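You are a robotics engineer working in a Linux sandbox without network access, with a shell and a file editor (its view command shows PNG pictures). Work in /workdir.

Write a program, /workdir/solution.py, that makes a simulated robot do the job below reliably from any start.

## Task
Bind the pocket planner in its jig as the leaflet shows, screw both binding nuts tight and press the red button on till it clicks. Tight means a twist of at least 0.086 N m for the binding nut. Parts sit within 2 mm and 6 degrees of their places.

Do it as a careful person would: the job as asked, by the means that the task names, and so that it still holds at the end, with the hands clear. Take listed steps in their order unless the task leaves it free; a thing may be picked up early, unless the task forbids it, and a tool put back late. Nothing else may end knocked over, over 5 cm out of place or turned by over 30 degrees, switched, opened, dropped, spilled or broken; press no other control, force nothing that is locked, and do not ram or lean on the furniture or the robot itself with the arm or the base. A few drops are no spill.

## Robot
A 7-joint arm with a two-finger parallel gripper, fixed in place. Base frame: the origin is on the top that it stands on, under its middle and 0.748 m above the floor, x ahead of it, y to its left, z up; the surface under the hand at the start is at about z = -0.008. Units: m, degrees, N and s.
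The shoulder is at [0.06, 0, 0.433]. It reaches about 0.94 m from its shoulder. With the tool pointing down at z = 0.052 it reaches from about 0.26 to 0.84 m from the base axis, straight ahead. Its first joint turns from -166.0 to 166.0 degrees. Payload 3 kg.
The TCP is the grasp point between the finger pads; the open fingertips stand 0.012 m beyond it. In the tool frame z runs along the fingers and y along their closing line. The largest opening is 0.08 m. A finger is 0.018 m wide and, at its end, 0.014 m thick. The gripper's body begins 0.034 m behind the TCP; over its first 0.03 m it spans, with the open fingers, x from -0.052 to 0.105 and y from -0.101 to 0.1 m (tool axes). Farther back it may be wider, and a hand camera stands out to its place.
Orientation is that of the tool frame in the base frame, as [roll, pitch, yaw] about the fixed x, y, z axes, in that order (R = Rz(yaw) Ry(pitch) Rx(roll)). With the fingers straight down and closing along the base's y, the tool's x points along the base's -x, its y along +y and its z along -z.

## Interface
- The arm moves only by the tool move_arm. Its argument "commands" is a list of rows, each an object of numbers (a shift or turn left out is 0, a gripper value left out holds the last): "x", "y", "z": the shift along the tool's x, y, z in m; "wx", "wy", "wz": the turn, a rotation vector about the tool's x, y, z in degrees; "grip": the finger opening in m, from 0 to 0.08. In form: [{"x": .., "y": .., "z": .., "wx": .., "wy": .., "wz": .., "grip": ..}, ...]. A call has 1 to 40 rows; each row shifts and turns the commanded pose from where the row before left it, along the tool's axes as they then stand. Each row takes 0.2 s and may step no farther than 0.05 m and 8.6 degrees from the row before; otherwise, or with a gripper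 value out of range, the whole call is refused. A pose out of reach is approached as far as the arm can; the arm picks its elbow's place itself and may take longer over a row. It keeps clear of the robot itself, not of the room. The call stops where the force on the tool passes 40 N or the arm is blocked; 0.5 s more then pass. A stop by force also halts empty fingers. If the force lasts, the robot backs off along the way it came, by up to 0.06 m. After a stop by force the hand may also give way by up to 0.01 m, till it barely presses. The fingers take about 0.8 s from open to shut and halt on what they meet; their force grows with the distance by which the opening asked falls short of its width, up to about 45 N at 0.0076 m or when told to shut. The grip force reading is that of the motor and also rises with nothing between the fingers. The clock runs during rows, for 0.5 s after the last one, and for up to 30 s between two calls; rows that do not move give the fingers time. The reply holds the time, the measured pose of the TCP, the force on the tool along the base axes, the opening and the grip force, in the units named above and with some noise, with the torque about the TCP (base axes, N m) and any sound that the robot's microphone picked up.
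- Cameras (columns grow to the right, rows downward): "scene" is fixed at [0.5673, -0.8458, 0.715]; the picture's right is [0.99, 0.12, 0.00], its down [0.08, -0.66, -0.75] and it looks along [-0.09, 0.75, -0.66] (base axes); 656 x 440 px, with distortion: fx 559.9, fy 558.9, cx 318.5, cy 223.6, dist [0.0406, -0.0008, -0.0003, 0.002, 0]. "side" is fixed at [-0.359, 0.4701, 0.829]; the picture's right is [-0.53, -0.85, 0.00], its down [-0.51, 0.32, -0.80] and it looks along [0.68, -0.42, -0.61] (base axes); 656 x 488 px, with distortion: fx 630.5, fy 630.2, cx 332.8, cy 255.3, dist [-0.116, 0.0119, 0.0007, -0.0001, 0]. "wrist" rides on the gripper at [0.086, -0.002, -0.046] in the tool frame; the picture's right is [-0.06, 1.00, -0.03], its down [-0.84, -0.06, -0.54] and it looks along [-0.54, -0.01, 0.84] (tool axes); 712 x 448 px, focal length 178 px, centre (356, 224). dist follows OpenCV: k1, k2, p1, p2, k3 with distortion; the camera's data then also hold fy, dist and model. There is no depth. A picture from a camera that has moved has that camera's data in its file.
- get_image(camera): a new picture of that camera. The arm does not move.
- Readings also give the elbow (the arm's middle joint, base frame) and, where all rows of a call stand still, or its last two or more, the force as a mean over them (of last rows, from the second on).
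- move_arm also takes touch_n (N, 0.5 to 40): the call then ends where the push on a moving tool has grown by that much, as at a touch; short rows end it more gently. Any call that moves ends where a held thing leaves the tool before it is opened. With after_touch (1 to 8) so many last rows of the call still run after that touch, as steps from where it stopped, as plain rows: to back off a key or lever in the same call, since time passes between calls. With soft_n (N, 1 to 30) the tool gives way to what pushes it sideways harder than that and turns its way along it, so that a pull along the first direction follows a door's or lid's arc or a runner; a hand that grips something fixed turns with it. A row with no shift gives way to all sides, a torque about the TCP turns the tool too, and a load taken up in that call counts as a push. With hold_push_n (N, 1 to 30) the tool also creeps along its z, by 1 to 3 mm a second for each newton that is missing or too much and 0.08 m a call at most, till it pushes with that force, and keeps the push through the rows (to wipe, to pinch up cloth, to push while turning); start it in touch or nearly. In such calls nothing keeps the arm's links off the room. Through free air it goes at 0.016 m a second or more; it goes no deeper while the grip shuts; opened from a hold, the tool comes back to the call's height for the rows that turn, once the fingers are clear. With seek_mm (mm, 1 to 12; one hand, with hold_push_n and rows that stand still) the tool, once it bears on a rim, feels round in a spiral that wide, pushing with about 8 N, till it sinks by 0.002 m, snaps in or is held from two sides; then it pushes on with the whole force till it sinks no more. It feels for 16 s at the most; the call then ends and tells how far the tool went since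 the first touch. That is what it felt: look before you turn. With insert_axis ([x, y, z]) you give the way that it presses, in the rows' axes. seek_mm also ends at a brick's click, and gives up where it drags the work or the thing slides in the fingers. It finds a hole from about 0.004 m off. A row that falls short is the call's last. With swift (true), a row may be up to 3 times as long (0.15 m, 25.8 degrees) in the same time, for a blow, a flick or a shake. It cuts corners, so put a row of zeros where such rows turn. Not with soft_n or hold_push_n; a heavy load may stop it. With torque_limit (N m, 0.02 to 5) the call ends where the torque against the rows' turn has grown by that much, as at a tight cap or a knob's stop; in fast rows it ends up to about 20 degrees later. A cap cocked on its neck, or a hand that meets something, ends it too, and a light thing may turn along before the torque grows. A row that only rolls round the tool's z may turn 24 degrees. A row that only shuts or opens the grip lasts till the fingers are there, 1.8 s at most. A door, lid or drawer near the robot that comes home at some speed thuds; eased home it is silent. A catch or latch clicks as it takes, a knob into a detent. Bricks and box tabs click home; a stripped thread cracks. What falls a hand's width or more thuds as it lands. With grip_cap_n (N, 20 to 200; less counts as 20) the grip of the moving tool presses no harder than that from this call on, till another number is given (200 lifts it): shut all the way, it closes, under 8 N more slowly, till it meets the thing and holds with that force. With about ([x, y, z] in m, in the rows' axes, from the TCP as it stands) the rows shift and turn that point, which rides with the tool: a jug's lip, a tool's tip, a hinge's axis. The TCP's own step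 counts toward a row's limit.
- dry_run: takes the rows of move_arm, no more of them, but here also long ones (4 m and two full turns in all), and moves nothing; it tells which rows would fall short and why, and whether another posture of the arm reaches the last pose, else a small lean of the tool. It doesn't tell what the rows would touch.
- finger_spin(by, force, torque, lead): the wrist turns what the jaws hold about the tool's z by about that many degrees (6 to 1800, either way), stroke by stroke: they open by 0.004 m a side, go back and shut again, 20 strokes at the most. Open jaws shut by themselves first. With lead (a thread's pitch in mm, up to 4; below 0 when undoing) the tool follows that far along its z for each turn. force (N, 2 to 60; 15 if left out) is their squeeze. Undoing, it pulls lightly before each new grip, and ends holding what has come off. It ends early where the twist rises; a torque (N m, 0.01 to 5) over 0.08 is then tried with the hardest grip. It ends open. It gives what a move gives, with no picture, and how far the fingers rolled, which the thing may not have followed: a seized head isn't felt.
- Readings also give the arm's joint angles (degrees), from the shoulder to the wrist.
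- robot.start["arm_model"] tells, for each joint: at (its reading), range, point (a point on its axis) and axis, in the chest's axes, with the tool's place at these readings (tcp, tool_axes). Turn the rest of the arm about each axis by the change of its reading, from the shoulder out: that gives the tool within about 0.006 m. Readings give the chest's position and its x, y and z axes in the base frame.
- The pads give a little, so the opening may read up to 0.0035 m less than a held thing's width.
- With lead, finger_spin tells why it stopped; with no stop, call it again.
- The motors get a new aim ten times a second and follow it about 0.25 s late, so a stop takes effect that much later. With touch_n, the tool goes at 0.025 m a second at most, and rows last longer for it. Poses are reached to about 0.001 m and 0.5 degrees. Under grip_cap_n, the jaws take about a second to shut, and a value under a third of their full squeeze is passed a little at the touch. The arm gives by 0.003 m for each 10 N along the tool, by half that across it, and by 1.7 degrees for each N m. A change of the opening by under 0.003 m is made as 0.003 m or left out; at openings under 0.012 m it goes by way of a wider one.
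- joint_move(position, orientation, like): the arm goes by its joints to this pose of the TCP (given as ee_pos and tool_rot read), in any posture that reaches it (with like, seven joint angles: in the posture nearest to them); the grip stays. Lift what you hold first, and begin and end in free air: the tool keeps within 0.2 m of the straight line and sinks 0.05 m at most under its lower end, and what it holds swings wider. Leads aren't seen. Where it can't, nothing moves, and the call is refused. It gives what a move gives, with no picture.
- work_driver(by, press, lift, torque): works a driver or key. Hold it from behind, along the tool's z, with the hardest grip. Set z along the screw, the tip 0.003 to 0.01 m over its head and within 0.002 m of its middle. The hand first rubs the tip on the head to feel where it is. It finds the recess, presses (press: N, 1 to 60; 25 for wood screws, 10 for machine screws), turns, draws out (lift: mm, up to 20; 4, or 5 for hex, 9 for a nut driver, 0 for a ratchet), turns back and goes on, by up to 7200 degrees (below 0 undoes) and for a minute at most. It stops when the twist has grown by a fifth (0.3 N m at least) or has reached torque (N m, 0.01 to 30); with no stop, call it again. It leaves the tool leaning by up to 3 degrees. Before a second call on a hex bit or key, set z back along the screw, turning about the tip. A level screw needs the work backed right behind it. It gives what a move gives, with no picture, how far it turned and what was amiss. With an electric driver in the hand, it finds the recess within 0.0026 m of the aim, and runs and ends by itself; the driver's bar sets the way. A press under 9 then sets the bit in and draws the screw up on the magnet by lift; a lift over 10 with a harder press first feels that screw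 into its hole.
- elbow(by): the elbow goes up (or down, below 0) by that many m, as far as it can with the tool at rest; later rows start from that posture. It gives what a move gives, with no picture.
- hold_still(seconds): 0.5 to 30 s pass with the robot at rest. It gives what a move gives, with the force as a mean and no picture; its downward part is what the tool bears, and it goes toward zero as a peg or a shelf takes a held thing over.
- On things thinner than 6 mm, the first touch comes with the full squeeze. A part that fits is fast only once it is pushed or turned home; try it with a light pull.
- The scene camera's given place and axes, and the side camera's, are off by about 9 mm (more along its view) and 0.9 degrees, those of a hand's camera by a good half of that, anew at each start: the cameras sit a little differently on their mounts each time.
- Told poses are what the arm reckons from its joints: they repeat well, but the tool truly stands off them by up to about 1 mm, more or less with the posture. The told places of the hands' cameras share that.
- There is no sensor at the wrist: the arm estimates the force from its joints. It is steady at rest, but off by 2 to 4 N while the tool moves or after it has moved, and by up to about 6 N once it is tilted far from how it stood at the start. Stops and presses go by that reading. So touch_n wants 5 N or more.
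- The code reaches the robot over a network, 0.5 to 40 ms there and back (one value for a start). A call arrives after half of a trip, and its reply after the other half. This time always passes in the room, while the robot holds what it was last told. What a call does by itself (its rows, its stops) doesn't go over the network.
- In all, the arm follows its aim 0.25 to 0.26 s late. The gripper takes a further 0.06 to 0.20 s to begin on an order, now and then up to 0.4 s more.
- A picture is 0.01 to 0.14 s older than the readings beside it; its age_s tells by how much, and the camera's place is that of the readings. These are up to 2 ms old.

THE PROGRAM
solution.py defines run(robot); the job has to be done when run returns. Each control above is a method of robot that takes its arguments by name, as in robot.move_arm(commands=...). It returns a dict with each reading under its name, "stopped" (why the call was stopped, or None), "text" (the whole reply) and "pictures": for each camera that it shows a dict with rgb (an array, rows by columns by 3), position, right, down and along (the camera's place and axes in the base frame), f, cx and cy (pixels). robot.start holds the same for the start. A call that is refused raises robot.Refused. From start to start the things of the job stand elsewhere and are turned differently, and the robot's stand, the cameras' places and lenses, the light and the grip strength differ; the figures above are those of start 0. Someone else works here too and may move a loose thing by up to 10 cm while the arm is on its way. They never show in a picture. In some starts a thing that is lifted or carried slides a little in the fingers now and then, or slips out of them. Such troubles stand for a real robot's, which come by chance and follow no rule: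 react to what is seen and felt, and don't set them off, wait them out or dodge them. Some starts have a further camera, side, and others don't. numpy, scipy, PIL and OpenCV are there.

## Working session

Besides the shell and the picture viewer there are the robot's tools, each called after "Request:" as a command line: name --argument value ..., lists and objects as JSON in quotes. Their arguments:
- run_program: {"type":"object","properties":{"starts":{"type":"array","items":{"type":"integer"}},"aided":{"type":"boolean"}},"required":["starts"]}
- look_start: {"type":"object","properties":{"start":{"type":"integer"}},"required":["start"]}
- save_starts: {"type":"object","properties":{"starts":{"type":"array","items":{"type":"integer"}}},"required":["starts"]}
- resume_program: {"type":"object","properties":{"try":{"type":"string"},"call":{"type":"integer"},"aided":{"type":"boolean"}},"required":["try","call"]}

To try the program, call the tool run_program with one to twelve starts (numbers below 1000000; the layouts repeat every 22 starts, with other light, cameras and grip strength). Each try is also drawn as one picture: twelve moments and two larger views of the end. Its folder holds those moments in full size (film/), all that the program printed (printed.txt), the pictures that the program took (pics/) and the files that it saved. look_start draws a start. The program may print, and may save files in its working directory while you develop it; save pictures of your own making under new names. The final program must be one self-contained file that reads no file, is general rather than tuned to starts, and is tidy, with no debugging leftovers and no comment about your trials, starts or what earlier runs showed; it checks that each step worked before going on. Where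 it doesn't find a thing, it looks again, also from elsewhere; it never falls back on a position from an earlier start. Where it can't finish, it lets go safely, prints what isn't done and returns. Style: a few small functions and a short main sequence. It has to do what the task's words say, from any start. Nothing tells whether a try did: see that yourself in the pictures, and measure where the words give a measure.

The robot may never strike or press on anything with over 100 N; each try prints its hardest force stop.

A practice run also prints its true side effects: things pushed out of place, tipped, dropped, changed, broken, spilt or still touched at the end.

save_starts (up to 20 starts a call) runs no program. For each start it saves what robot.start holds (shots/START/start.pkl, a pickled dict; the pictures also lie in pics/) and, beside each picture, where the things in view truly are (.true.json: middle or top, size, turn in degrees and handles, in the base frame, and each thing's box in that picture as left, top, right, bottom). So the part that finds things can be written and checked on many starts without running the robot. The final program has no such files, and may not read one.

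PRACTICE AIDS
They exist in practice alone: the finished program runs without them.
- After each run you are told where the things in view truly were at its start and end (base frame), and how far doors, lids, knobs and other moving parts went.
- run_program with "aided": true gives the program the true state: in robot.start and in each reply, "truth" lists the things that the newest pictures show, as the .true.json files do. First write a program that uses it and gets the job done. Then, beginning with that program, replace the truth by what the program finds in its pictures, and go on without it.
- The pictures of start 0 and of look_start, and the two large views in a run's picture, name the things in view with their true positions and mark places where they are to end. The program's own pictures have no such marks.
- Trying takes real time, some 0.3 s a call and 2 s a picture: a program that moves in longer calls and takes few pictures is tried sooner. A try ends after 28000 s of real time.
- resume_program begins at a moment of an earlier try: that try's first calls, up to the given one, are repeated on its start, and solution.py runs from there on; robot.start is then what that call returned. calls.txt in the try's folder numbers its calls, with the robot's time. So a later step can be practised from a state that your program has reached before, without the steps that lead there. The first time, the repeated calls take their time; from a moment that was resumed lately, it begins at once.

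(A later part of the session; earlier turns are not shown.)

```bash
cd /workdir && cat src/10_head* src/20_models* src/30_vision*
```

```text
"""Bind the pocket planner: stack it in the jig, screw on the nuts, press on the button.

Every part is measured by fitting the edges of a small model to the hand camera's pictures.
Poses are 4 x 4 matrices in metres. Models are in nominal millimetres, with z up from the
part's underside; their true scale is measured together with the camera's mount.
"""
from collections import namedtuple
from contextlib import suppress
from copy import copy
from functools import cache, partial
from heapq import heappop, heappush
from itertools import chain, product

import cv2
import numpy as np
from numpy.linalg import inv, norm
from scipy.optimize import linear_sum_assignment, minimize
from scipy.spatial.transform import Rotation


class Trouble(Exception):
    """A step did not work."""


# ---------------------------------------------------------------- geometry

def shift(x=0.0, y=0.0, z=0.0):
    pose = np.eye(4)
    pose[:3, 3] = x, y, z
    return pose


def turn(x=0.0, y=0.0, z=0.0):
    """The turn by a rotation vector in degrees."""
    pose = np.eye(4)
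    pose[:3, :3] = cv2.Rodrigues(np.radians([x, y, z]))[0]
    return pose


def scaled(size):
    return np.diag([size, size, size, 1])


def apply(pose, points):
    return np.asarray(points, float) @ pose[:3, :3].T + pose[:3, 3]


def place(pose):
    return pose[:3, 3]


def rotvec(pose):
    return Rotation.from_matrix(pose[:3, :3]).as_rotvec(degrees=True)


def bearing(vector):
    return np.degrees(np.arctan2(vector[1], vector[0]))


def heading(pose):
    return bearing(pose[:2, 0])


def unit(vectors):
    return vectors / (norm(vectors, axis=-1, keepdims=True) + 1e-12)


def at_height(points, z):
    return np.column_stack([points, np.full(len(points), z)])


def levelled(pose):
    return shift(*place(pose)) @ turn(z=heading(pose))


def level_at(pose, z):
    """The level plane at this height, with its origin over or under the pose."""
    return shift(*place(pose)[:2], z)


def slant(pose):
    return np.degrees(np.arccos(np.clip(pose[2, 2], -1, 1)))


def apart(first, second):
    """The level distance between two poses."""
    return norm((place(first) - place(second))[:2])


def both_ways(poses):
    return [pose @ turn(z=flip) for pose in poses for flip in (0, 180)]


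def facing(pose, other):
    """The pose turned round if that makes it head more like the other."""
    return max(both_ways([pose]), key=lambda way: way[:3, 0] @ other[:3, 0])


def match(pattern, spots):
    """The level pose, with scale, that lays most points of a pattern on the spots."""
    pattern, spots = pattern[:, :2] @ [1, 1j], spots[:, :2] @ [1, 1j]
    spin, centre = 1, spots.mean()
    for _ in range(8):
        gaps = abs(spin * pattern[:, None] + centre - spots)
        rows, columns = linear_sum_assignment(gaps ** 2)
        spin, centre = np.polyfit(pattern[rows], spots[columns], 1, w=1 / np.hypot(gaps[rows, columns], 0.008))
    return shift(centre.real, centre.imag) @ turn(z=np.angle(spin, True)) @ scaled(abs(spin))


def raised(pose, height):
    return shift(z=height) @ pose


def spun(pose, angle):
    """The pose turned about the upright through itself."""
    return shift(*place(pose)) @ turn(z=angle) @ shift(*-place(pose)) @ pose


# ---------------------------------------------------------------- models

Prism = namedtuple("Prism", "outline bottom top solid", defaults=[True])
Part = namedtuple("Part", "name colour model")


def slab(half_x, half_y, bottom, top, centre=(0, 0)):
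    return Prism(centre + np.array([(-1, -1), (1, -1), (1, 1), (-1, 1)]) * [half_x, half_y], bottom, top)


def rod(centre, radius, bottom, top):
    angles = np.radians(np.arange(0, 360, 15))
    return Prism(centre + radius * np.c_[np.cos(angles), np.sin(angles)], bottom, top)


def hole(centre, radius, top):
    return Prism(rod(centre, radius, 0, 0).outline[::-1], 0, top, False)


def punched(thickness):
    return [slab(27.75, 49.7, 0, thickness)] + [hole(post, 3.35, thickness) for post in POSTS]


def posts(bottom):
    return [prism for post in POSTS for prism in (rod(post, 2.48, bottom, 40.9), rod(post, 1.46, POST_TOP, POST_TOP))]


def guide(side_x, side_y):
    corner = [(28.9, 37), (34.4, 37), (34.4, 56.4), (17, 56.4), (17, 50.9), (28.9, 50.9)]
    return Prism((np.array(corner) * [side_x, side_y])[::side_x * side_y], -8, 5)


def middle(fitting):
    """The middle of a nut or button at this pose."""
    return apply(fitting, (0, 0, 0.006))


def tray(half_x, half_y, wall):
    return [slab(half_x, half_y, 0, 8), slab(half_x, 2.5, 8, wall, (0, half_y - 2.5))]


RISERS = list(product((-90, 0, 90), (-72, 72)))
TRAY, SMALL_TRAY = tray(132.5, 142.5, 33) + [slab(16, 36, 8, 16, riser) for riser in RISERS], tray(70, 24.5, 26)
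POSTS, STUD = [(-19, 30), (-19, -30)], (12, 0)
GUIDE_TOP, POST_SHOULDER, POST_TOP, STUD_TOP = 5, 33.4, 42.2, 37
JIG = [slab(59.55, 79.6, -25.3, -8.15), slab(22.7, 44.7, -8, 0)] + [guide(*s) for s in product((1, -1), (1, -1))]
BACK = [slab(27.75, 49.7, 0, 3)] + posts(3)
FRONT = punched(3) + [rod(STUD, 3, 3, 6.5)]
PAGE, DIVIDER = punched(4), punched(1.5)
NUT = Part("binding nut", "brass", [rod((0, 0), 4.6, 0, 4), rod((0, 0), 8.3, 4, 10.9)])
BUTTON = Part("button", "red", [hole((0, 0), 3.2, 0), rod((0, 0), 7.9, 0, 7), rod((0, 0), 6.5, 9, 9)])

# Rough tints: log of red / green, log of blue / green, a quarter of the log of brightness.
TINTS = {"cover": (-0.3, 0.3, -0.55), "page": (0.1, -0.1, -0.05), "pink": (1.05, 0.2, -0.1),
         "purple": (0.65, 0.8, -0.2), "green": (-0.6, -1.1, -0.2), "yellow": (0.3, -1.8, -0.1),
         "orange": (1.0, -1.45, -0.1)}
DIVIDERS = list(TINTS)[2:]
# The directions of those tints, in degrees, as the leaflet prints them.
INKS = {"pink": 16, "purple": 59, "green": -124, "yellow": -77, "orange": -40, "cover": 110}


# ---------------------------------------------------------------- seeing

class Calibration:
    """How the hand camera truly sits, and how many metres a model's millimetre is."""

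    def __init__(self):
        self.mount, self.mm = np.eye(4), 0.001


class View:
    """A picture and its camera; `blocks` are corner sets of what hides the scene in it."""

    def __init__(self, picture, calibration, blocks=()):
        self.rgb, self.focal, self.calibration = picture["rgb"], picture["f"], calibration
        self.centre = np.array([picture["cx"], picture["cy"]]) - 0.5
        self.told = shift(*picture["position"])
        axes = np.c_[picture["right"], picture["down"], picture["along"]]
        self.told[:3, :3] = Rotation.from_matrix(axes).as_matrix()
        self.light = cv2.GaussianBlur((self.rgb.astype(np.float32) / 255) ** 2.2, (0, 0), 0.6)
        self.hidden = np.pad(np.zeros_like(self.rgb[3:-3, 3:-3, 0]), 3, constant_values=1)
        for corners in blocks:
            self.paint(self.hidden, corners, 5)

    @property
    def pose(self):
        return self.told @ self.calibration.mount

    def pixels(self, points):
        local = apply(inv(self.pose), points)
        return local[..., :2] / np.maximum(local[..., 2:], 0.005) * self.focal + self.centre

    def rays(self, pixels):
        return unit(at_height((pixels - self.centre) / self.focal, 1)) @ self.pose[:3, :3].T

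    def paint(self, mask, points, rim):
        hull = cv2.convexHull(np.round(self.pixels(points)).astype(np.int32))
        cv2.fillConvexPoly(mask, hull, 1)
        cv2.polylines(mask, [hull], True, 1, rim)

    def silhouette(self, things, rim):
        """A mask of some things, each a model and its pose."""
        mask = np.zeros_like(self.hidden)
        for model, pose in things:
            for prism in model:
                self.paint(mask, apply(pose, prism_corners(prism) * self.calibration.mm), rim)
        return mask

    def without(self, things, rim=3):
        view = copy(self)
        view.hidden = self.hidden | self.silhouette(things, rim)
        return view


def sample(image, pixels, how=cv2.INTER_CUBIC):
    grid = pixels.astype(np.float32).reshape(len(pixels), -1, 2)
    values = cv2.remap(image, grid, None, how, borderMode=cv2.BORDER_REPLICATE)
    return values.reshape(pixels.shape[:-1] + image.shape[2:])


def prism_edges(view, prism, frame):
    """Rows of point, direction and doubt (pixels) along the edges that face the camera."""
    eye = apply(inv(frame), place(view.pose))
    corners, height = prism.outline, prism.top - prism.bottom
    sides = np.roll(corners, -1, 0) - corners
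    faces = ((eye[:2] - corners) * sides[:, ::-1]) @ [1, -1] > 0
    counts = np.maximum(norm(sides, axis=1) // 2.5, 1).astype(int)
    side = np.repeat(np.arange(len(sides)), counts)
    spots = corners[side] + sides[side] * np.concatenate([(np.arange(n) + 0.5) / n for n in counts])[:, None]
    top, bottom = at_height(spots, prism.top), at_height(spots, prism.bottom)
    along = at_height(unit(sides[side]), 0)
    wall = abs(unit(np.cross(top - eye, along))[:, 2]) * height * view.focal / norm(top - eye, axis=1)
    wall *= faces[side]
    if not prism.solid:
        exits = spots + (eye[:2] - spots) * height / eye[2] - corners.mean(0)
        wall *= norm(exits, axis=1) < norm(spots - corners.mean(0), axis=1)
    wide, sharp = wall > 3, np.zeros(len(wall))
    rows = [np.c_[top, along, sharp][wide | (wall == 0) & (faces[side] | (eye[2] > prism.top))], np.c_[bottom, along, sharp][wide],
            np.c_[(top + bottom) / 2, along, wall / 2][~wide & (wall > 0)]]
    for i in np.nonzero(faces != np.roll(faces, 1))[0] if wall.max() > 6 and prism.solid else ():
        rows += [[[*corners[i], z, 0, 0, 1, 0]] for z in np.arange(prism.bottom + 2, prism.top - 1, 2)]
    return np.vstack(rows)


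def model_edges(view, model, pose):
    """The unhidden edge points of a model: places, directions, doubts and prism numbers."""
    if (inv(pose) @ view.pose)[2, 3] < 0:
        pose = pose @ turn(x=180)
        model = [prism._replace(bottom=-prism.top, top=-prism.bottom) for prism in reversed(model)]
    frame = pose @ scaled(view.calibration.mm)
    hidden, rows = view.hidden.copy(), []
    for number, prism in reversed(list(enumerate(model))):
        edges = prism_edges(view, prism, frame)
        if len(edges):
            edges = edges[sample(hidden, view.pixels(apply(frame, edges[:, :3])), cv2.INTER_NEAREST) == 0]
        rows.append(at_height(edges, number))
        if prism.solid:
            view.paint(hidden, apply(frame, prism_corners(prism)), 3)
    rows = np.vstack(rows)
    return apply(frame, rows[:, :3]), rows[:, 3:6] @ pose[:3, :3].T, rows[:, 6], rows[:, 7]


def prism_corners(prism):
    return np.vstack([at_height(prism.outline, z) for z in (prism.bottom, prism.top)])


def find_edges(view, points, directions, reach):
    """Seek each edge across its direction: unit normals, offsets (NaN for none) and contrasts."""
    pixels = view.pixels(points)
    along = unit(view.pixels(points + 1e-4 * directions) - pixels)
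    across, steps = along[:, ::-1] * [-1, 1], np.arange(-reach - 1, reach + 1.1, 0.5)
    line = pixels[:, None] + across[:, None] * steps[:, None]
    before, middle, after = (sample(view.light, line + k * along[:, None]) for k in (-1, 0, 1))
    profile = np.maximum(before + middle + after, 0) / 3
    slope = profile[:, 2:] - profile[:, :-2]
    rise, level = norm(slope, axis=2), profile[:, 2:-2].mean(2) + 0.004
    left, peak, right = rise[:, :-2], rise[:, 1:-1], rise[:, 2:]
    strength = peak / level ** 0.55
    good = (peak >= left) & (peak > right) & (strength > 0.03) & (peak > norm(after - before, axis=2)[:, 2:-2])
    merit = good * np.sqrt(strength) * np.exp(-0.5 * (steps[2:-2] / reach) ** 2)
    best = np.arange(len(points)), merit.argmax(1)
    offsets = steps[2:-2] + 0.25 * (left - right) / np.minimum(left - 2 * peak + right, -1e-9)
    contrast = np.tanh(2 * slope[:, 1:-1].mean(2) / level)
    return across, np.where(good[best], offsets[best], np.nan), contrast[best]


def edge_equations(view, model, pose, reach):
    """Rows of: slopes by pose (6), camera mount (6), scale and glare; offset, doubt, prism."""
    points, directions, doubts, numbers = model_edges(view, model, pose)
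    if not len(points):
        return np.zeros((0, 17))
    across, offsets, contrast = find_edges(view, points, directions, reach)
    local, arms = apply(inv(view.pose), points), points - place(pose)
    pull = np.c_[across, -(across * local[:, :2]).sum(1) / local[:, 2]] * view.focal / local[:, 2:]
    world = pull @ view.pose[:3, :3].T
    return np.c_[world, np.radians(np.cross(arms, world)), -pull, np.radians(np.cross(pull, local)),
                 (arms * world).sum(1), -contrast, offsets + 0.1 * contrast, doubts, numbers]


Fit = namedtuple("Fit", "pose body detail whole")


def fit(views, model, pose, rise=0.01, tilt=0.0, grow=0.0, reach=6, calibrate=False):
    """Fit a model to the views. `rise`, `tilt` and `grow` say how unsure its height, level and size are.

    The result tells which share of the edges was found: of its body, of its details and of the whole.
    """
    calibration = views[0].calibration
    freedom = np.r_[0.02, 0.02, rise, tilt, tilt, 20, np.repeat([0.005, 1], 3) * calibrate, grow, 0.1]
    total = np.zeros(14)
    for span in np.round(2 * np.geomspace(reach, 1.5, 6)) / 2:
        rows = np.vstack([edge_equations(view, model, pose, span) for view in views])
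        found = rows[np.isfinite(rows[:, 14])]
        slopes, offsets, step = found[:, :14] * freedom, found[:, 14], np.zeros(14)
        for spread in np.geomspace(span, span / 5, 5):
            weighted = slopes.T / (spread ** 2 + found[:, 15] ** 2 + (offsets - slopes @ step) ** 2) / 4
            step = np.linalg.solve(weighted @ slopes + np.eye(14), weighted @ offsets - total)
        total[:13] += step[:13]
        step = step * freedom
        pose = shift(*place(pose) + step[:3]) @ turn(*step[3:6]) @ shift(*-place(pose)) @ pose
        if calibrate:
            calibration.mount = calibration.mount @ shift(*step[6:9]) @ turn(*step[9:12])
            calibration.mm *= 1 + step[12]
        else:
            pose = pose @ scaled(1 + step[12])
    hits = abs(rows[:, 14] - rows[:, 13] * step[13]) < 0.65 + rows[:, 15] + 0.0002 * norm(rows[:, :3], axis=1)
    body = rows[:, 16] == 0
    return Fit(pose, *(hits[some].sum() / max(some.sum(), 20) for some in (body, ~body, body | ~body)))


def edge_field(view, plane, steps):
    """The edges on a grid in a plane, as complex numbers with doubled angles."""
    points = apply(plane, np.stack([*np.meshgrid(steps, steps), np.zeros((len(steps),) * 2)], -1))
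    pixels = view.pixels(points)
    shade = cv2.GaussianBlur(np.log(sample(view.light, pixels, cv2.INTER_LINEAR) + 0.01), (0, 0), 1)
    slope = cv2.Sobel(shade, -1, 1, 0) + 1j * cv2.Sobel(shade, -1, 0, 1)
    slope = (slope - 0.6 * slope.mean(2, keepdims=True)) ** 2
    return slope.sum(2) / (abs(slope).sum(2) + 0.05) * (sample(view.hidden, pixels, cv2.INTER_NEAREST) == 0)


def search(view, model, plane, radius, count):
    """The poses on a plane, within `radius` of its origin, at which the model's outline matches best."""
    mm, body = view.calibration.mm, model[0]
    size = norm(body.outline, axis=1).max()
    half = int(np.clip(size / 1.6, 10, 50))
    pitch = size * mm / half
    steps = np.arange(-radius - size * mm, radius + size * mm, pitch)
    field = edge_field(view, plane @ shift(z=body.top * mm), steps)
    field = np.dstack([field.real, field.imag]).astype(np.float32)
    outline = body.outline @ [1, 1j] * mm / pitch
    sides = np.roll(outline, -1) - outline
    spots = outline + sides * np.linspace(0.05, 0.95, 24)[:, None]
    yaws, scores = np.arange(0, 180 if len(outline) == 4 else 1, 3), []
    for spin in np.exp(1j * np.radians(yaws)):
        kernel, cells = np.zeros((2 * half + 1,) * 2, complex), np.round(spots * spin) + half * (1 + 1j)
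        np.add.at(kernel, (cells.imag.astype(int), cells.real.astype(int)), -(sides * spin / abs(sides)) ** 2)
        kernel = np.dstack([kernel.real, kernel.imag]).astype(np.float32) / spots.size
        scores.append(cv2.matchTemplate(field, kernel, cv2.TM_CCORR))
    best, which = np.max(scores, 0), np.argmax(scores, 0)
    peaks = np.argwhere((best == cv2.dilate(best, np.ones((7, 7)))) & (best > 0.25))
    peaks = sorted(map(tuple, peaks), key=lambda peak: -best[peak])[:count]
    return [plane @ shift(steps[j + half], steps[i + half]) @ turn(z=yaws[which[i, j]]) for i, j in peaks]


def quality(found):
    return found.body + found.detail


def tints_at(view, points):
    """The tint at each point, NaN where it is hidden."""
    pixels = view.pixels(points)
    shade = np.log(sample(view.light, pixels, cv2.INTER_LINEAR) + 0.01)
    tints = np.stack([shade[..., 0] - shade[..., 1], shade[..., 2] - shade[..., 1], shade.max(-1) / 4], -1)
    return np.where(sample(view.hidden, pixels, cv2.INTER_NEAREST)[..., None], np.nan, tints)


def sheet_tint(view, pose):
    """The tint of a sheet's face, and how patchy the face is."""
    face = at_height(list(product(range(-12, 21, 4), range(-42, 43, 6))), 2) * view.calibration.mm
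    tints = tints_at(view, apply(pose, face))
    tints = tints[np.isfinite(tints[:, 0])]
    if len(tints) < len(face) / 2:
        return np.zeros(3), np.inf
    tint = np.median(tints, 0)
    return tint, np.percentile(norm((tints - tint)[:, :2], axis=1), 70) / (1 + norm(tint[:2]))


def see_sheets(views, plane, radius):
    """Fits and tints of the sheets in some distant views, each sheet once."""
    seen, kept = [], []
    for view in views:
        for guess in search(view, PAGE, plane, radius, 24):
            found = max((fit([view], DIVIDER, pose, tilt=4, reach=3) for pose in both_ways([guess])), key=quality)
            seen.append((found, *sheet_tint(view, found.pose)))
    for found, tint, patchy in sorted(seen, key=lambda entry: -quality(entry[0]) - entry[0].body):
        if found.body > 0.7 and patchy < 0.2 and all(apart(found.pose, f.pose) > 0.03 for f, _ in kept):
            kept.append((found, tint))
    return kept


def distinctness(views, model, pose):
    """How well colour alone tells the model's silhouette from what is round it, from 0 to 1."""
    scores = []
    for view in views:
        mask = view.silhouette([(model, pose)], 1)
        near = np.nonzero(cv2.dilate(mask, np.ones((7, 7))) > view.hidden)
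        if not 30 < mask[near].sum() < len(near[0]) - 30:
            return 0
        shade = np.log(view.light[near] + 0.003)
        shade -= shade.mean(0)
        scores.append((shade @ np.linalg.lstsq(shade, mask[near], rcond=None)[0]).std() / mask[near].std())
    return np.mean(scores)


def on_rim(views, model, spot):
    """The pose near the spot in which a round model, lying on its rim, stands out best."""
    def pose(x):
        return shift(*spot + 0.003 * x[:3]) @ turn(z=30 * x[3]) @ turn(x=90) @ shift(z=-0.006)

    starts = [np.eye(5, 4) + [0, 0, 0, yaw] for yaw in range(0, 12, 2)]
    ends = [minimize(lambda x: -distinctness(views, model, pose(x)), start[0], method="Nelder-Mead",
                     options={"initial_simplex": start, "maxfev": 80}) for start in starts]
    return pose(min(ends, key=lambda end: end.fun).x)


def see_fittings(views, planes, radius):
    """Colours and poses of the nuts and buttons in two views, be they upright, upside down or on their rims."""
    seen, tried, kept = [], [], []
    for view, plane in product(views, planes):
        for guess, flip in product(search(view, [rod((0, 0), 8.2, 0, 3)], plane, radius, 5), (0, 1)):
            red = tints_at(view, apply(guess, [(0.005, 0, 0.003), (-0.005, 0, 0.003)]))[:, 0].mean() > 1.2
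            part = BUTTON if red else NUT
            found = fit(views, part.model, guess @ turn(x=180 * flip) @ shift(z=-0.007), reach=4)
            seen.append((found.whole + 0.08 * flip, distinctness(views, part.model, found.pose), part, found.pose))
    for edges, distinct, part, pose in sorted(seen, key=lambda entry: -entry[0] - 2 * entry[1]):
        if distinct > 0.6 and all(apart(pose, other) > 0.014 for other in tried):
            tried.append(pose)
            lying = on_rim(views, part.model, middle(pose)) if edges < 0.7 else pose
            say('    fitting', part.colour, place(pose) * 1e3, slant(pose), edges, distinct, distinctness(views, part.model, lying), bearing(lying[:3, 2]))
            if distinctness(views, part.model, lying) > max(distinct + 0.03, 0.8):
                kept.append((part.colour, lying))
            elif edges + distinct > 1.4:
                kept.append((part.colour, pose))
    return kept


def stereo_points(first, second):
    """Where the features that two views share are."""
    sift = cv2.SIFT_create(contrastThreshold=0.02)
    (spots, looks), (twins, twin_looks) = (sift.detectAndCompute(v.rgb, 1 - v.hidden) for v in (first, second))
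    pairs = [a for a, b in cv2.BFMatcher().knnMatch(looks, twin_looks, k=2) if a.distance < 0.8 * b.distance]
    rays = first.rays(np.array([spots[pair.queryIdx].pt for pair in pairs]))
    others = second.rays(np.array([twins[pair.trainIdx].pt for pair in pairs]))
    base, normals = place(second.pose) - place(first.pose), np.cross(rays, others)
    depths = (np.cross(base, others) * normals).sum(1) / (normals ** 2).sum(1)
    return (place(first.pose) + rays * depths[:, None])[(abs(unit(normals) @ base) < 0.003) & (depths > 0.1)]


def leaning_plane(points, desk):
    """The leaning plane that holds the most points: origin on the desk, y up it, z out of its face."""
    a, b, c = points[np.random.default_rng(0).integers(len(points), size=(3, 1000))]
    normals = unit(np.cross(b - a, c - a))
    near = (abs(((points[:, None] - a) * normals).sum(2)) < 0.004) & (abs(abs(normals[:, 2]) - 0.5) < 0.3)
    face = points[near[:, near.sum(0).argmax()]]
    if len(face) < 20:
        return None
    normal = np.linalg.svd(face - face.mean(0))[2][2]
    normal *= np.sign(normal[2])
    pose = shift(*face.mean(0)) @ turn(z=bearing(normal) + 90) @ turn(x=np.degrees(np.arccos(normal[2])))
    return pose @ shift(y=(desk - pose[2, 3]) / pose[2, 1])


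def read_dividers(views, leaflet):
    """The colours that steps 4, 6, 8, 10 and 12 add after the cover of step 2, or None if they can't be read."""
    steps = np.array([(0, 0.248), (0.142, 0.248), (-0.142, 0.159), (0, 0.159), (0.142, 0.159), (-0.142, 0.248)])
    patches = (steps[:, None] + list(product((-0.005, 0, 0.005), repeat=2))).reshape(-1, 2)
    paper = apply(leaflet, at_height(list(product(np.arange(-0.1, 0.1, 0.01), np.arange(0.1, 0.28, 0.01))), 0))
    whites = [np.nanmedian(tints_at(view, paper), 0) for view in views]
    inks, readings = np.exp(1j * np.radians(list(INKS.values()))), {}
    for size, y in product(np.arange(0.8, 1.21, 0.025), np.arange(-0.012, 0.013, 0.004)):
        points = apply(leaflet, [at_height(patches * size + (x, y), 0) for x in np.arange(-0.2, 0.25, 0.004)])
        hues = np.nan_to_num([tints_at(view, points) - white for view, white in zip(views, whites)]) @ [1, 1j, 0]
        costs = abs((hues / np.maximum(abs(hues), 0.8)).reshape(len(views), -1, 6, 9, 1) - inks).mean(3)
        for cost in costs.min(0):
            order = tuple(linear_sum_assignment(cost[:5, :5])[1])
            readings[order] = min(readings.get(order, 1), cost[range(6), [*order, 5]].mean())
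    order = min(readings, key=readings.get)
    best, second = sorted([*readings.values(), 1])[:2]
    say('read', round(best, 2), round(second, 2), np.array(order))
    return [DIVIDERS[index] for index in order] if best < min(0.4, second - 0.1) else None
```

```bash
cd /workdir && cat src/40_arm* src/45_ground* 
```

```text
# ---------------------------------------------------------------- moving

SHOULDER = np.array([0.06, 0, 0.433])
STAND_MIDDLE, STAND_HALF = (0, 0.042, 0), (0.137, 0.16, 0.087)
DOWN = turn(x=180)
FINGERTIP = 0.012
PALM = np.array(list(product((-0.025, 0.02), (-0.1, 0, 0.1), (-0.034, -0.064))))
BODY = np.array([*PALM, *product((-0.052, 0.105), (-0.025, 0.025), (-0.034, -0.064)),
                 *product((-0.05, 0.05), (-0.05, 0.05), (-0.15, -0.27))])


def hand_at(position, yaw, lean=0.0):
    """The tool pointing down with its camera toward `yaw`; a positive lean raises the camera."""
    return shift(*position) @ turn(z=yaw) @ DOWN @ turn(y=lean)


def azimuth(pose):
    return bearing(place(pose) - SHOULDER)


def distance(pose):
    return apart(pose, shift(*SHOULDER))


def polar(angle, radius, z):
    return np.array([SHOULDER[0] + radius * np.cos(np.radians(angle)), radius * np.sin(np.radians(angle)), z])


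def within(pose, near, far):
    """The pose moved toward or away from the robot until its distance is in this range."""
    spot = polar(azimuth(pose), np.clip(distance(pose), near, far), pose[2, 3])
    return shift(*spot - place(pose)) @ pose


def handy(hand):
    """Whether the hand is off the robot's stand, with the arm neither overstretched nor so folded that its wrist flips."""
    x, y, z = apply(inv(hand), SHOULDER)
    out, down = np.hypot(x, y) - 0.088, -z - 0.207
    on_stand = (abs(apply(hand, BODY) - STAND_MIDDLE) < STAND_HALF).all(1).any()
    return 0.238 < np.hypot(out, down) < 0.718 and out > 0.76 * down and not on_stand


def strain(hand):
    """By how many centimetres the wrist is nearer to the robot or farther from it than is comfortable."""
    return max(round(100 * abs(distance(hand @ shift(z=-0.2)) - 0.52)) - 22, 0)


def fingers(opening):
    """The corners of both fingers in the tool's frame."""
    section = [(0, FINGERTIP), (0.014, FINGERTIP), (0, -0.04), (0.028, -0.04)]
    return np.array([[(x, side * (opening / 2 + y), z) for x in (-0.009, 0.009) for y, z in section]
                     for side in (1, -1)])


@cache
def underside(opening, rim):
    """Points under the palm, the camera and the fingers, each made wider by the rim."""
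    boxes = [(-0.025, 0.02, 0, 0.1, -0.027), (-0.052, 0.105, 0, 0.025, -0.027)]
    boxes += [(-0.009, 0.009, opening / 2, opening / 2 + 0.0165 - 0.27 * z, z) for z in FINGERTIP - 0.008 * np.arange(5)]
    return np.array([(x, side * y, z) for x0, x1, y0, y1, z in boxes for side in (1, -1)
                     for x in np.linspace(x0 - rim, x1 + rim, int((x1 - x0) / 0.004) + 3)
                     for y in np.linspace(y0 - rim, y1 + rim, int((y1 - y0) / 0.004) + 3)])


class Arm:
    """The robot's controls, worked by poses in the base frame."""

    def __init__(self, robot):
        self.robot, self.reply, self.calibration = robot, robot.start, Calibration()
        self.aim, self.clicks = self.pose, 0

    @property
    def pose(self):
        angles = Rotation.from_euler("xyz", self.reply["tool_rot"], degrees=True)
        return shift(*self.reply["ee_pos"]) @ turn(*angles.as_rotvec(degrees=True))

    def path(self, goals, step=0.04, twist=8):
        """Poses along straight lines through the goals, turning the way that the wrist has room."""
        path, wrist = [self.aim], self.reply["joint angles"][6]
        for goal in goals:
            start = path[-1]
            spin = (heading(goal) - heading(start) + 180) % 360 - 180
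            wrist += azimuth(goal) - azimuth(start)
            if not -225 < wrist - spin < 135:
                spin += 360 * np.sign(wrist - spin)
            wrist -= spin
            way, rest = place(goal) - place(start), rotvec(inv(turn(z=spin) @ start) @ goal)
            count = int(max(norm(way) / step, (abs(spin) + norm(rest)) / twist) + 0.999)
            path += [shift(*t * way) @ spun(start, t * spin) @ turn(*t * rest) for t in np.arange(1, count + 1) / count]
        return path

    def rows(self, goals, step, twist):
        path = self.path(goals, step, twist)
        steps = [inv(a) @ b for a, b in zip(path, path[1:])]
        return [dict(zip(("x", "y", "z", "wx", "wy", "wz"), map(float, [*place(s), *rotvec(s)]))) for s in steps]

    def send(self, rows, **options):
        self.reply = self.robot.move_arm(commands=rows, **options)
        self.clicks += any(sound in str(self.reply.get("heard")) for sound in ("click", "snap"))
        if self.reply["stopped"]:
            self.aim = self.pose
            if "left the tool" in self.reply["stopped"]:
                raise Trouble("it slipped out of the fingers")
        return not self.reply["stopped"]

    def try_move(self, *goals, step=0.04, twist=8, rest=0, **options):
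        """Go through the goals; false if something stopped the tool on its way."""
        rows = self.rows(goals, step, twist) + [{"x": 0}] * rest
        if not all(self.send(rows[first:first + 40], **options) for first in range(0, len(rows), 40)):
            return False
        self.aim = goals[-1]
        return True

    def move(self, *goals, **options):
        """Go through the goals in free air and come to rest."""
        arrived = self.try_move(*goals, rest=2, **options)
        miss = inv(self.aim) @ self.pose
        if not arrived or norm(place(miss)) > 0.006 or norm(rotvec(miss)) > 4:
            self.aim = self.pose
            raise Trouble(self.reply["stopped"] or "the arm fell short")

    def pose_joints(self, goal, posture):
        """Go to the goal by the joints; false if there is no way."""
        angles = Rotation.from_matrix(goal[:3, :3]).as_euler("xyz", degrees=True).tolist()
        try:
            self.reply = self.robot.joint_move(position=place(goal).tolist(), orientation=angles, like=posture.tolist())
        except self.robot.Refused:
            say('Refused swing', self.reply["joint angles"])
            return False
        self.aim = self.pose if self.reply["stopped"] else goal
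        if self.reply["stopped"]:
            raise Trouble(self.reply["stopped"])
        return True

    def swing(self, goal):
        """Go to the goal with the elbow up and the hand turned as far as the wrist allows, by stages if need be."""
        wrist = (azimuth(goal) - heading(goal) + 405) % 360 - 225
        posture = np.array([azimuth(goal), 20, 0, 130, 0, 40, np.clip(wrist, -195, 105)])
        for _ in range(3):
            if self.pose_joints(spun(goal, wrist - posture[6]), posture):
                return
            self.pose_joints(self.aim, np.r_[azimuth(self.aim), posture[1:]] / 2 + np.array(self.reply["joint angles"]) / 2)
            say('staged', self.reply["joint angles"])
        self.move(goal)

    def feel(self, goal, force=5):
        """Creep toward the goal; false if the tool met something first."""
        return self.try_move(goal, step=0.0012, rest=1, touch_n=force)

    def reaches(self, *goals):
        return "fall short" not in self.robot.dry_run(commands=self.rows(goals, 0.2, 30))["text"]

    def settle(self, goal):
        """Come down onto the goal from just above it until friction in the joints leaves little error."""
        lead = np.zeros(3)
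        for _ in range(5):
            aim = shift(*lead[:2]) @ spun(goal, lead[2])
            self.move(raised(aim, 0.008), aim)
            error = np.r_[(place(self.pose) - place(goal))[:2], rotvec(self.pose @ inv(goal))[2]]
            say('      settle', error * [1e3, 1e3, 1])
            if norm(error[:2]) < 0.00035 and abs(error[2]) < 0.3:
                return
            lead -= 0.6 * error

    def stir(self, centre, radius=0.0024):
        """Circle round `centre` in a shrinking spiral."""
        radii = np.linspace(radius, radius / 4, 18)
        self.try_move(centre, *[shift(r * np.cos(k), r * np.sin(k)) @ centre for k, r in enumerate(radii)], centre)

    def grip(self, opening, force=20):
        self.send([{"grip": float(np.clip(opening, 0, 0.08))}], grip_cap_n=force)
        return self.reply["opening"]

    def spin(self, angle, torque):
        """Screw a nut on by this angle at the most; true if it resisted with the torque."""
        self.reply = self.robot.finger_spin(by=angle, force=15, torque=torque, lead=0.8)
        self.aim = self.pose
        say('    spin', self.reply.get("fingers rolled"), self.reply["opening"], self.reply["joint angles"], self.reply["text"][-60:].replace("\n", " "))
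        return "torque asked for" in str(self.reply["stopped"])

    def holds(self):
        """Whether the fingers squeeze something, once everything has come to rest."""
        self.reply = self.robot.hold_still(seconds=1.5)
        return self.reply["opening"] > 0.004 and self.reply["gripper_force"] > 8

    def look(self):
        """A picture from the hand camera."""
        blocks = [apply(self.pose, block) for block in (*fingers(self.reply["opening"]), PALM[::2])]
        return View(self.robot.get_image(camera="wrist")["pictures"]["wrist"], self.calibration, blocks)


# ---------------------------------------------------------------- room on the desk

# A sheet is dragged by pressing on a spot and pulling (both in its own millimetres), or swivelled by an angle.
Drag = namedtuple("Drag", "press pull spin", defaults=[0])
PRESSES = list(product((0, -19, 19), (0, -38, 38)))
CELL, CELLS = 5, 35
SLOPES = np.tan(np.radians(np.arange(-45, 46, 3)))
TILTS = np.array(list(product(SLOPES, repeat=2)))


class Ground:
    """The heights of some things on the desk, each a model and its pose."""

    def __init__(self, desk, things, mm):
        self.mm, self.grid = mm, np.full((3000, 3000), desk, np.float32)
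        tops = [apply(pose, at_height(prism.outline, prism.top) * mm) for model, pose in things for prism in model]
        for top in sorted(tops, key=lambda top: top[:, 2].mean()):
            cv2.fillPoly(self.grid, [np.column_stack(self.cells(top)[::-1])], top[:, 2].mean())

    def cells(self, points):
        return tuple(np.round(1000 * points[..., axis] + 1500).astype(np.int32) % len(self.grid) for axis in (0, 1))

    def gaps(self, pose, points):
        """How far some points of a posed thing are above the ground."""
        points = apply(pose, points)
        return points[..., 2] - self.grid[self.cells(points)]

    def lows(self, pose):
        """How low a sheet's middle can lie with each of the TILTS, over each cell of a grid round its pose."""
        x, y = CELL * (np.indices((2 * CELLS + 1,) * 2) - CELLS)
        lows = -self.gaps(levelled(pose), np.dstack([x, y, 0 * x]) * self.mm) / self.mm
        tilt = inv(levelled(pose)) @ pose
        under = (abs(x) < 28 * tilt[0, 0]) & (abs(y) < 50 * tilt[1, 1])
        lows[under] = np.minimum(lows, -(x * tilt[0, 2] + y * tilt[1, 2]) / tilt[2, 2])[under]
        lows = np.pad(lows[1:-1, 1:-1], 1, constant_values=999).astype(np.float32)
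        for half, axis in (49.7, -1), (27.75, -2):
            lows = np.array([np.max([np.roll(lows, -k, axis) - float(slope) * k * CELL for k in range(-n, n + 1)], 0)
                             for slope, n in zip(SLOPES, (half / np.hypot(1, SLOPES) / CELL).astype(int))])
        return lows.reshape(-1, *x.shape)

    def drags(self, pose, possible):
        """Steady poses to which a sheet can be dragged, the easiest first, each with the first drag of the way."""
        lows = self.lows(pose)
        efforts, rests = dict(drag_efforts(lows)), np.degrees(np.arctan(TILTS[lows.argmin(0)]))
        queue, reached = [(0, CELLS, CELLS, ())], np.full(lows.shape[1:], np.inf)
        while queue:
            effort, i, j, first = heappop(queue)
            if effort > reached[i, j]:
                continue
            if first and abs(rests[i - 1:i + 2, j - 1:j + 2] - rests[i, j]).max() < 4:
                spot = np.array([CELL * (i - CELLS), CELL * (j - CELLS), lows[:, i, j].min()]) * self.mm
                yield levelled(pose) @ shift(*spot) @ turn(rests[i, j, 1], -rests[i, j, 0]), first
            for (press, (di, dj)), costs in efforts.items():
                total = effort + 6
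                for n in range(1, 9):
                    total += costs[i + (n - 1) * di, j + (n - 1) * dj]
                    drag = first or Drag(press, (n * di * CELL, n * dj * CELL))
                    if total == np.inf:
                        break
                    if total < reached[i + n * di, j + n * dj] and (first or possible(drag)):
                        reached[i + n * di, j + n * dj] = total
                        heappush(queue, (total, i + n * di, j + n * dj, drag))

    def swivels(self, pose, possible):
        """Poses to which a level sheet can be swivelled, each with its drag."""
        rim = at_height(list(product(range(-27, 28, 6), range(-49, 50, 7))), 0) * self.mm
        for spin in (20, -20, 35, -35, 50, -50) if slant(pose) < 3 else ():
            gap = min(self.gaps(spun(pose, part * spin), rim).min() for part in (0.25, 0.5, 0.75, 1))
            if gap > -0.003 and possible(Drag((0, 0), (0, 0), spin)):
                yield spun(pose, 0.8 * spin), Drag((0, 0), (0, 0), spin)


def drag_efforts(lows):
    """For each press and direction, the effort of a step from each cell; endless where the sheet's edge would catch."""
    i, j = np.indices(lows.shape[1:])
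    for press in PRESSES:
        tilt = (lows + (TILTS @ press)[:, None, None]).argmin(0)
        for way in set(product((-1, 0, 1), repeat=2)) - {(0, 0)}:
            climb = lows[tilt, (i + way[0]) % len(i), (j + way[1]) % len(j)] - lows[tilt, i, j]
            catches = climb > CELL * np.maximum(TILTS[tilt] @ way, 0) + 2
            risk = 6 * cv2.blur(catches.astype(float), (3, 3)) + 4 * norm(TILTS[tilt], axis=2) + norm(press) / 150
            yield (press, way), np.where(catches, np.inf, norm(way) + risk)
```

```bash
cd /workdir && cat src/50_place* 
```

```text
# ---------------------------------------------------------------- the workplace

OVERVIEW_HEIGHT, SWING_HEIGHT = 0.42, 0.18


def backed(hand, rise):
    """The hand drawn up, and outward too if it is by the robot's stand."""
    return raised(within(hand, min(distance(hand) + 0.8 * rise, 0.35), 1), rise)


def aloft(pose):
    """The nearest place at which the hand can turn freely."""
    return raised(within(pose, 0.38, 1), max(SWING_HEIGHT - pose[2, 3], 0))


class Workplace:
    """Where the jig, the leaflet and the loose sheets are, and safe ways between them."""

    def __init__(self, arm):
        self.arm, self.jig, self.leaflet, self.ground = arm, None, None, None
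        self.tints, self.loose, self.trays = dict(TINTS), [], []
        self.seat, self.stack, self.fitted = np.eye(4), 0, []

    @property
    def mm(self):
        return self.arm.calibration.mm

    @property
    def desk(self):
        return self.jig[2, 3] - 28 * self.mm

    def stack_pose(self, height, spot=(0, 0)):
        return self.jig @ self.seat @ shift(*np.r_[spot, height] * self.mm)

    def height_of(self, pose):
        return (pose[2, 3] - self.jig[2, 3]) / self.mm

    def from_above(self, target, back, swing=0.0):
        """A picture from high up, `back` metres nearer to the robot than the target."""
        angle, radius = azimuth(target) + swing, max(distance(target), 0.47) - back
        self.visit(hand_at(polar(angle, radius, OVERVIEW_HEIGHT), angle + 180, 10))
        return self.arm.look()

    def overview(self, swing=0.0):
        return [self.from_above(self.jig, back, swing) for back in (0, 0.12, 0.2)]

    def find_work(self):
        """The middle of the sheets that the cameras show at the start."""
        views = [View(picture, Calibration()) for picture in self.arm.robot.start["pictures"].values()]
        sheets = [found for found, _ in see_sheets(views, shift(0.35, 0, 0.01), 0.7) if found.body > 0.85]
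        say('work', len(sheets))
        return shift(*np.median([place(found.pose) for found in sheets], 0)) if sheets else self.arm.pose

    def find_jig(self, work):
        for back, swing in (0.1, 0), (0.2, 0), (0.1, 12), (0.1, -12):
            view = self.from_above(work, back, swing)
            guesses = search(view, JIG, level_at(work, 0.02), 0.4, 8)
            found = max((fit([view], JIG, guess, rise=0.03, reach=3) for guess in guesses), key=quality, default=None)
            if found and found.body > 0.8 and found.detail > 0.5:
                return found.pose
        raise Trouble("the jig is not to be seen")

    def see_jig(self, view, rise=0.0):
        """Bring the jig's pose up to date from a view; false if the view doesn't show it."""
        def fitted(guess):
            stack = [slab(29, 59, 0, self.stack)] if self.stack else []
            return fit([view.without([(stack, guess)])], JIG, guess, rise=rise, reach=8)

        found = fitted(self.jig)
        if found.body < 0.85:
            guesses = search(view, JIG, self.jig, 0.13, 6)
            found = max([found, *map(fitted, guesses)], key=quality)
        say('    jig', err(found.pose, self.jig)[[0, 1, 2, 5]], found.body, found.detail)
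        if found.body < 0.65:
            return False
        self.jig = facing(found.pose, self.jig)
        return True

    def touch(self, spot, yaw, rubs=0):
        """Press lightly on a spot with the shut fingers, rubbing it if asked; gives its height."""
        arm, below = self.arm, hand_at(spot - [0, 0, 0.02], yaw)
        arm.grip(0)
        arm.move(raised(below, 0.09), raised(below, 0.06))
        arm.feel(below)
        for _ in range(rubs):
            arm.stir(raised(below, arm.pose[2, 3] - below[2, 3] - 0.001), 0.006)
            arm.try_move(raised(arm.aim, 0.004))
            arm.feel(below)
        height = arm.pose[2, 3] - FINGERTIP
        arm.move(raised(arm.aim, 0.06))
        return height

    def calibrate(self):
        """Measure the camera's mount and the parts' scale on the jig; gives the views if they agree."""
        arm, yaw = self.arm, azimuth(self.jig) + 180
        self.visit(hand_at(place(self.jig) + [0, 0, 0.22], yaw, 20))
        views = [arm.look()]
        if not self.see_jig(views[0], rise=0.03):
            return None
        eye = place(views[0].pose)
        scale = (eye[2] - self.touch(place(self.jig), yaw)) / (eye[2] - self.jig[2, 3])
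        arm.grip(0.08)
        self.jig[:3, 3] = eye + (place(self.jig) - eye) * scale
        arm.calibration.mm *= scale
        for height, spin in (0.13, 0), (0.06, 0), (0.1, -60), (0.1, 40), (0.1, 130):
            arm.move(hand_at(place(self.jig) + [0, 0, height], yaw + spin))
            views.append(arm.look())
            for reach in 16, 5:
                self.jig = levelled(fit(views, JIG, self.jig, rise=0, tilt=0.1, grow=0.05, reach=reach, calibrate=True).pose)
        checks = [fit([view], JIG, self.jig, rise=0, reach=3) for view in views]
        say('cal', self.mm * 1e3, place(self.jig) * 1e3, place(arm.calibration.mount) * 1e3, rotvec(arm.calibration.mount), np.array([(c.body, apart(c.pose, self.jig) * 1e3) for c in checks]).T.ravel())
        return views if all(check.body > 0.65 and apart(check.pose, self.jig) < 0.0015 for check in checks) else None

    def survey(self):
        """Find the jig and the leaflet; gives the order of the dividers that the leaflet shows."""
        work = self.find_work()
        for _ in range(4):
            self.arm.calibration = Calibration()
            self.jig = work = self.find_jig(work)
            if close_views := self.calibrate():
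                break
        else:
            raise Trouble("the jig could not be measured")
        views = []
        for swing in 0, 10, -10, 5:
            views += self.overview(swing)
            points = np.vstack([stereo_points(*pair) for pair in zip(views[-3:], views[-2:])])
            points = points[(points[:, 2] > self.desk + 0.05) & (norm(points - place(self.jig), axis=1) < 0.5)]
            self.leaflet = leaning_plane(points, self.desk) if len(points) else None
            say('leaflet', len(points), self.leaflet is not None and (heading(self.leaflet), 90 - slant(self.leaflet), apply(inv(levelled(self.leaflet)), place(self.jig))))
            order = self.leaflet is not None and read_dividers(views, self.leaflet)
            if order and self.take_stock(views):
                self.jig = facing(self.jig, self.leaflet)
                self.find_trays(close_views + views)
                return order
        raise Trouble("the leaflet and the sheets could not be made out")

    def sheets_in(self, views):
        seen = see_sheets(views, level_at(self.jig, self.desk + 0.016), 0.5)
        return [(found, tint) for found, tint in seen if (inv(self.leaflet) @ found.pose)[2, 3] > 0]

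    def take_stock(self, views):
        """Tell the twelve sheets apart and learn how their colours look here; false if some are missing."""
        seen = self.sheets_in(views)
        colours = ["cover"] * 2 + ["page"] * 5 + DIVIDERS
        if len(seen) < len(colours):
            return False
        costs = np.array([[norm(tint - TINTS[colour]) ** 2 - quality(found) - found.body for found, tint in seen]
                          for colour in colours])
        chosen = [(colour, *seen[index]) for colour, index in zip(colours, linear_sum_assignment(costs)[1])]
        say('stock', len(seen), [(c, int(f.body * 100), int(f.detail * 100), round(float(norm(t - TINTS[c])), 2)) for c, f, t in chosen], [(int(f.body * 100), int(f.detail * 100)) for f, t in seen if not any(f is c[1] for c in chosen)])
        if any(found.detail < 0.35 for _, found, _ in chosen[2:]):
            return False
        self.loose = sorted(((colour, found.pose) for colour, found, _ in chosen),
                            key=lambda entry: apart(entry[1], self.jig) + (distance(entry[1]) < 0.3))
        self.tints = {colour: np.mean([tint for c, _, tint in chosen if c == colour], 0) for colour in TINTS}
        return True

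    def on_riser(self, pose):
        return slant(pose) < 6 and abs(pose[2, 3] - self.desk - 0.019) < 0.008

    def things(self):
        """Models and poses of the jig, the planner and the loose parts."""
        planner = [slab(27.75, 53.7, 0, self.stack, (0, -4)), *posts(0)] if self.stack else []
        planner += [rod(spot, 8.3, self.stack, self.stack + 11) for spot in self.fitted]
        sheets = [([slab(27.75, 49.7, 0, 7)], pose) for colour, pose in self.loose if colour in TINTS and self.on_riser(pose)]
        fittings = [([rod((0, 0), 8.5, -6, 6)], shift(*middle(pose))) for colour, pose in self.loose if colour not in TINTS]
        return [(JIG + planner, self.jig)] + sheets + fittings

    def free_risers(self):
        """The tops of the three handiest risers that no sheet lies on."""
        tops = [levelled(pose @ shift(*np.r_[riser, 16] * self.mm)) for _, pose in self.trays[:2] for riser in RISERS]
        tops = [top for top in tops if all(apart(top, pose) > 0.05 for _, pose in self.things())]
        return sorted(tops, key=lambda top: abs(distance(top) - 0.5))[:3]

    def find_trays(self, views):
        """Lay a tray under the sheets on either side of the jig, and seek the small tray."""
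        plane = level_at(self.jig, self.desk) @ turn(z=heading(self.leaflet))
        spots = apply(inv(plane), [place(pose) for _, pose in self.loose])
        sizes = [scaled(size) for size in np.arange(0.85, 1.2, 0.03)]
        big = [[plane @ match(np.array(RISERS) * self.mm, half) @ size for size in sizes[4:8]]
               for half in np.split(spots[spots[:, 0].argsort()], 2)]
        small = [facing(guess, plane) for size in sizes for guess in search(views[-2], SMALL_TRAY, plane @ size, 0.25, 3)]
        for model, guesses in zip((TRAY, TRAY, SMALL_TRAY), (*big, small)):
            views = [view.without(self.things() + self.trays) for view in views]
            found = max((fit(views, model, guess, rise=0, grow=0.02, reach=4) for guess in guesses), key=quality)
            say('    tray', err(found.pose, guesses[0])[[0, 1, 5]], found.pose[2, 2], found.body, found.detail)
            self.trays.append((model, found.pose))

    def see_ground(self, views):
        """Bring the sheets and trays near the hand up to date, and map the ground."""
        for index, (colour, pose) in enumerate(self.loose):
            if colour in TINTS and apart(pose, self.arm.pose) < 0.18:
                found = fit(views, DIVIDER if colour in DIVIDERS else PAGE, pose, tilt=3)
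                self.loose[index] = colour, found.pose if found.body > 0.8 and self.on_riser(found.pose) else pose
        views = [view.without(self.things()) for view in views]
        for index, (model, pose) in enumerate(self.trays):
            if apart(pose, self.arm.pose) < 0.25:
                guesses = [pose] + [facing(guess, pose) for guess in search(views[0], model, pose, 0.11, 3)]
                found = max((fit(views, model, guess, rise=0, reach=10) for guess in guesses), key=quality)
                say('    tray', index, err(found.pose, pose)[[0, 1, 5]], found.whole, fit(views, model, pose, rise=0, reach=1.5).whole)
                if found.whole > max(fit(views, model, pose, rise=0, reach=1.5).whole + 0.04, 0.5):
                    self.trays[index] = model, found.pose
        self.ground = Ground(self.desk, self.trays + self.things(), self.mm)

    def colours_of(self, tint):
        """The colours that a tint may stand for."""
        gaps = {colour: norm(known - tint) for colour, known in self.tints.items()}
        return [colour for colour in gaps if gaps[colour] <= 1.2 * min(gaps.values())]

    def clear(self, hand):
        """Whether the hand's body keeps off the leaflet."""
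        corners = apply(inv(self.leaflet) @ hand, BODY)
        return not ((corners[:, 2] < 0.008) & (abs(corners[:, 0]) < 0.27)).any()

    def route(self, start, goal):
        """The way to carry a part: up, across at the least safe height, and down."""
        ends = [raised(pose, 0.012 * (pose[2, 3] < self.desk + 0.08)) for pose in (start, goal)]
        for height in self.desk + np.array([0.095, 0.13, 0.17, 0.22]):
            way = [backed(pose, max(height - pose[2, 3], 0)) for pose in ends]
            way[1:1] = [within(pose, 0.37, 0.72) for pose in way]
            if all(self.clear(pose) for pose in self.arm.path(way) if pose[2, 3] > height - 0.001):
                break
        return [ends[0], *way, ends[1], goal]

    def carry(self, goal):
        self.arm.move(*self.route(self.arm.aim, goal))

    def approach(self, goal):
        return [aloft(self.arm.aim), aloft(goal), backed(goal, max(0.1 - goal[2, 3], 0)), goal]

    def has_room(self, hand, opening, rim=0.0):
        """Whether the hand keeps off everything, but for what its fingertips may just touch."""
        return handy(hand) and self.clear(hand) and self.ground.gaps(hand, underside(opening, rim)).min() > -0.0045

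    def can_reach(self, hand):
        return self.arm.reaches(*self.approach(hand))

    def can_carry(self, hand, goal):
        return self.arm.reaches(*self.approach(hand), *self.route(hand, goal))

    def visit(self, goal):
        """Take the empty hand to the goal, over everything on the desk."""
        start, (up, over, *down) = self.arm.aim, self.approach(goal)
        nearby = start[2, 3] > 0.075 and apart(start, goal) < 0.1 and norm(rotvec(inv(start) @ goal)) < 30
        if not nearby or abs(self.arm.reply["joint angles"][4]) > 60:
            self.arm.try_move(backed(start, max(0.1 - start[2, 3], 0)), up, rest=1)
            self.arm.swing(over)
        self.arm.move(*down, step=0.04 if goal[2, 3] > 0.1 else 0.02)

    def view_of(self, target, yaw=None, height=0.1):
        """A picture from close above the target, with the camera toward `yaw` or else toward the robot."""
        lean = np.interp(distance(target), (0.25, 0.35, 0.7, 0.8), (25, 12, 12, -10)) if yaw is None else 12
        hand = hand_at(place(target), azimuth(target) + 180 if yaw is None else yaw) @ shift(-0.045)
        hand = raised(within(hand, 0.32 if yaw is None else 0.38, 0.72), height) @ turn(y=lean)
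        while not self.clear(hand):
            hand = shift(*0.01 * self.leaflet[:3, 2]) @ hand
        self.visit(hand)
        return self.arm.look()
```

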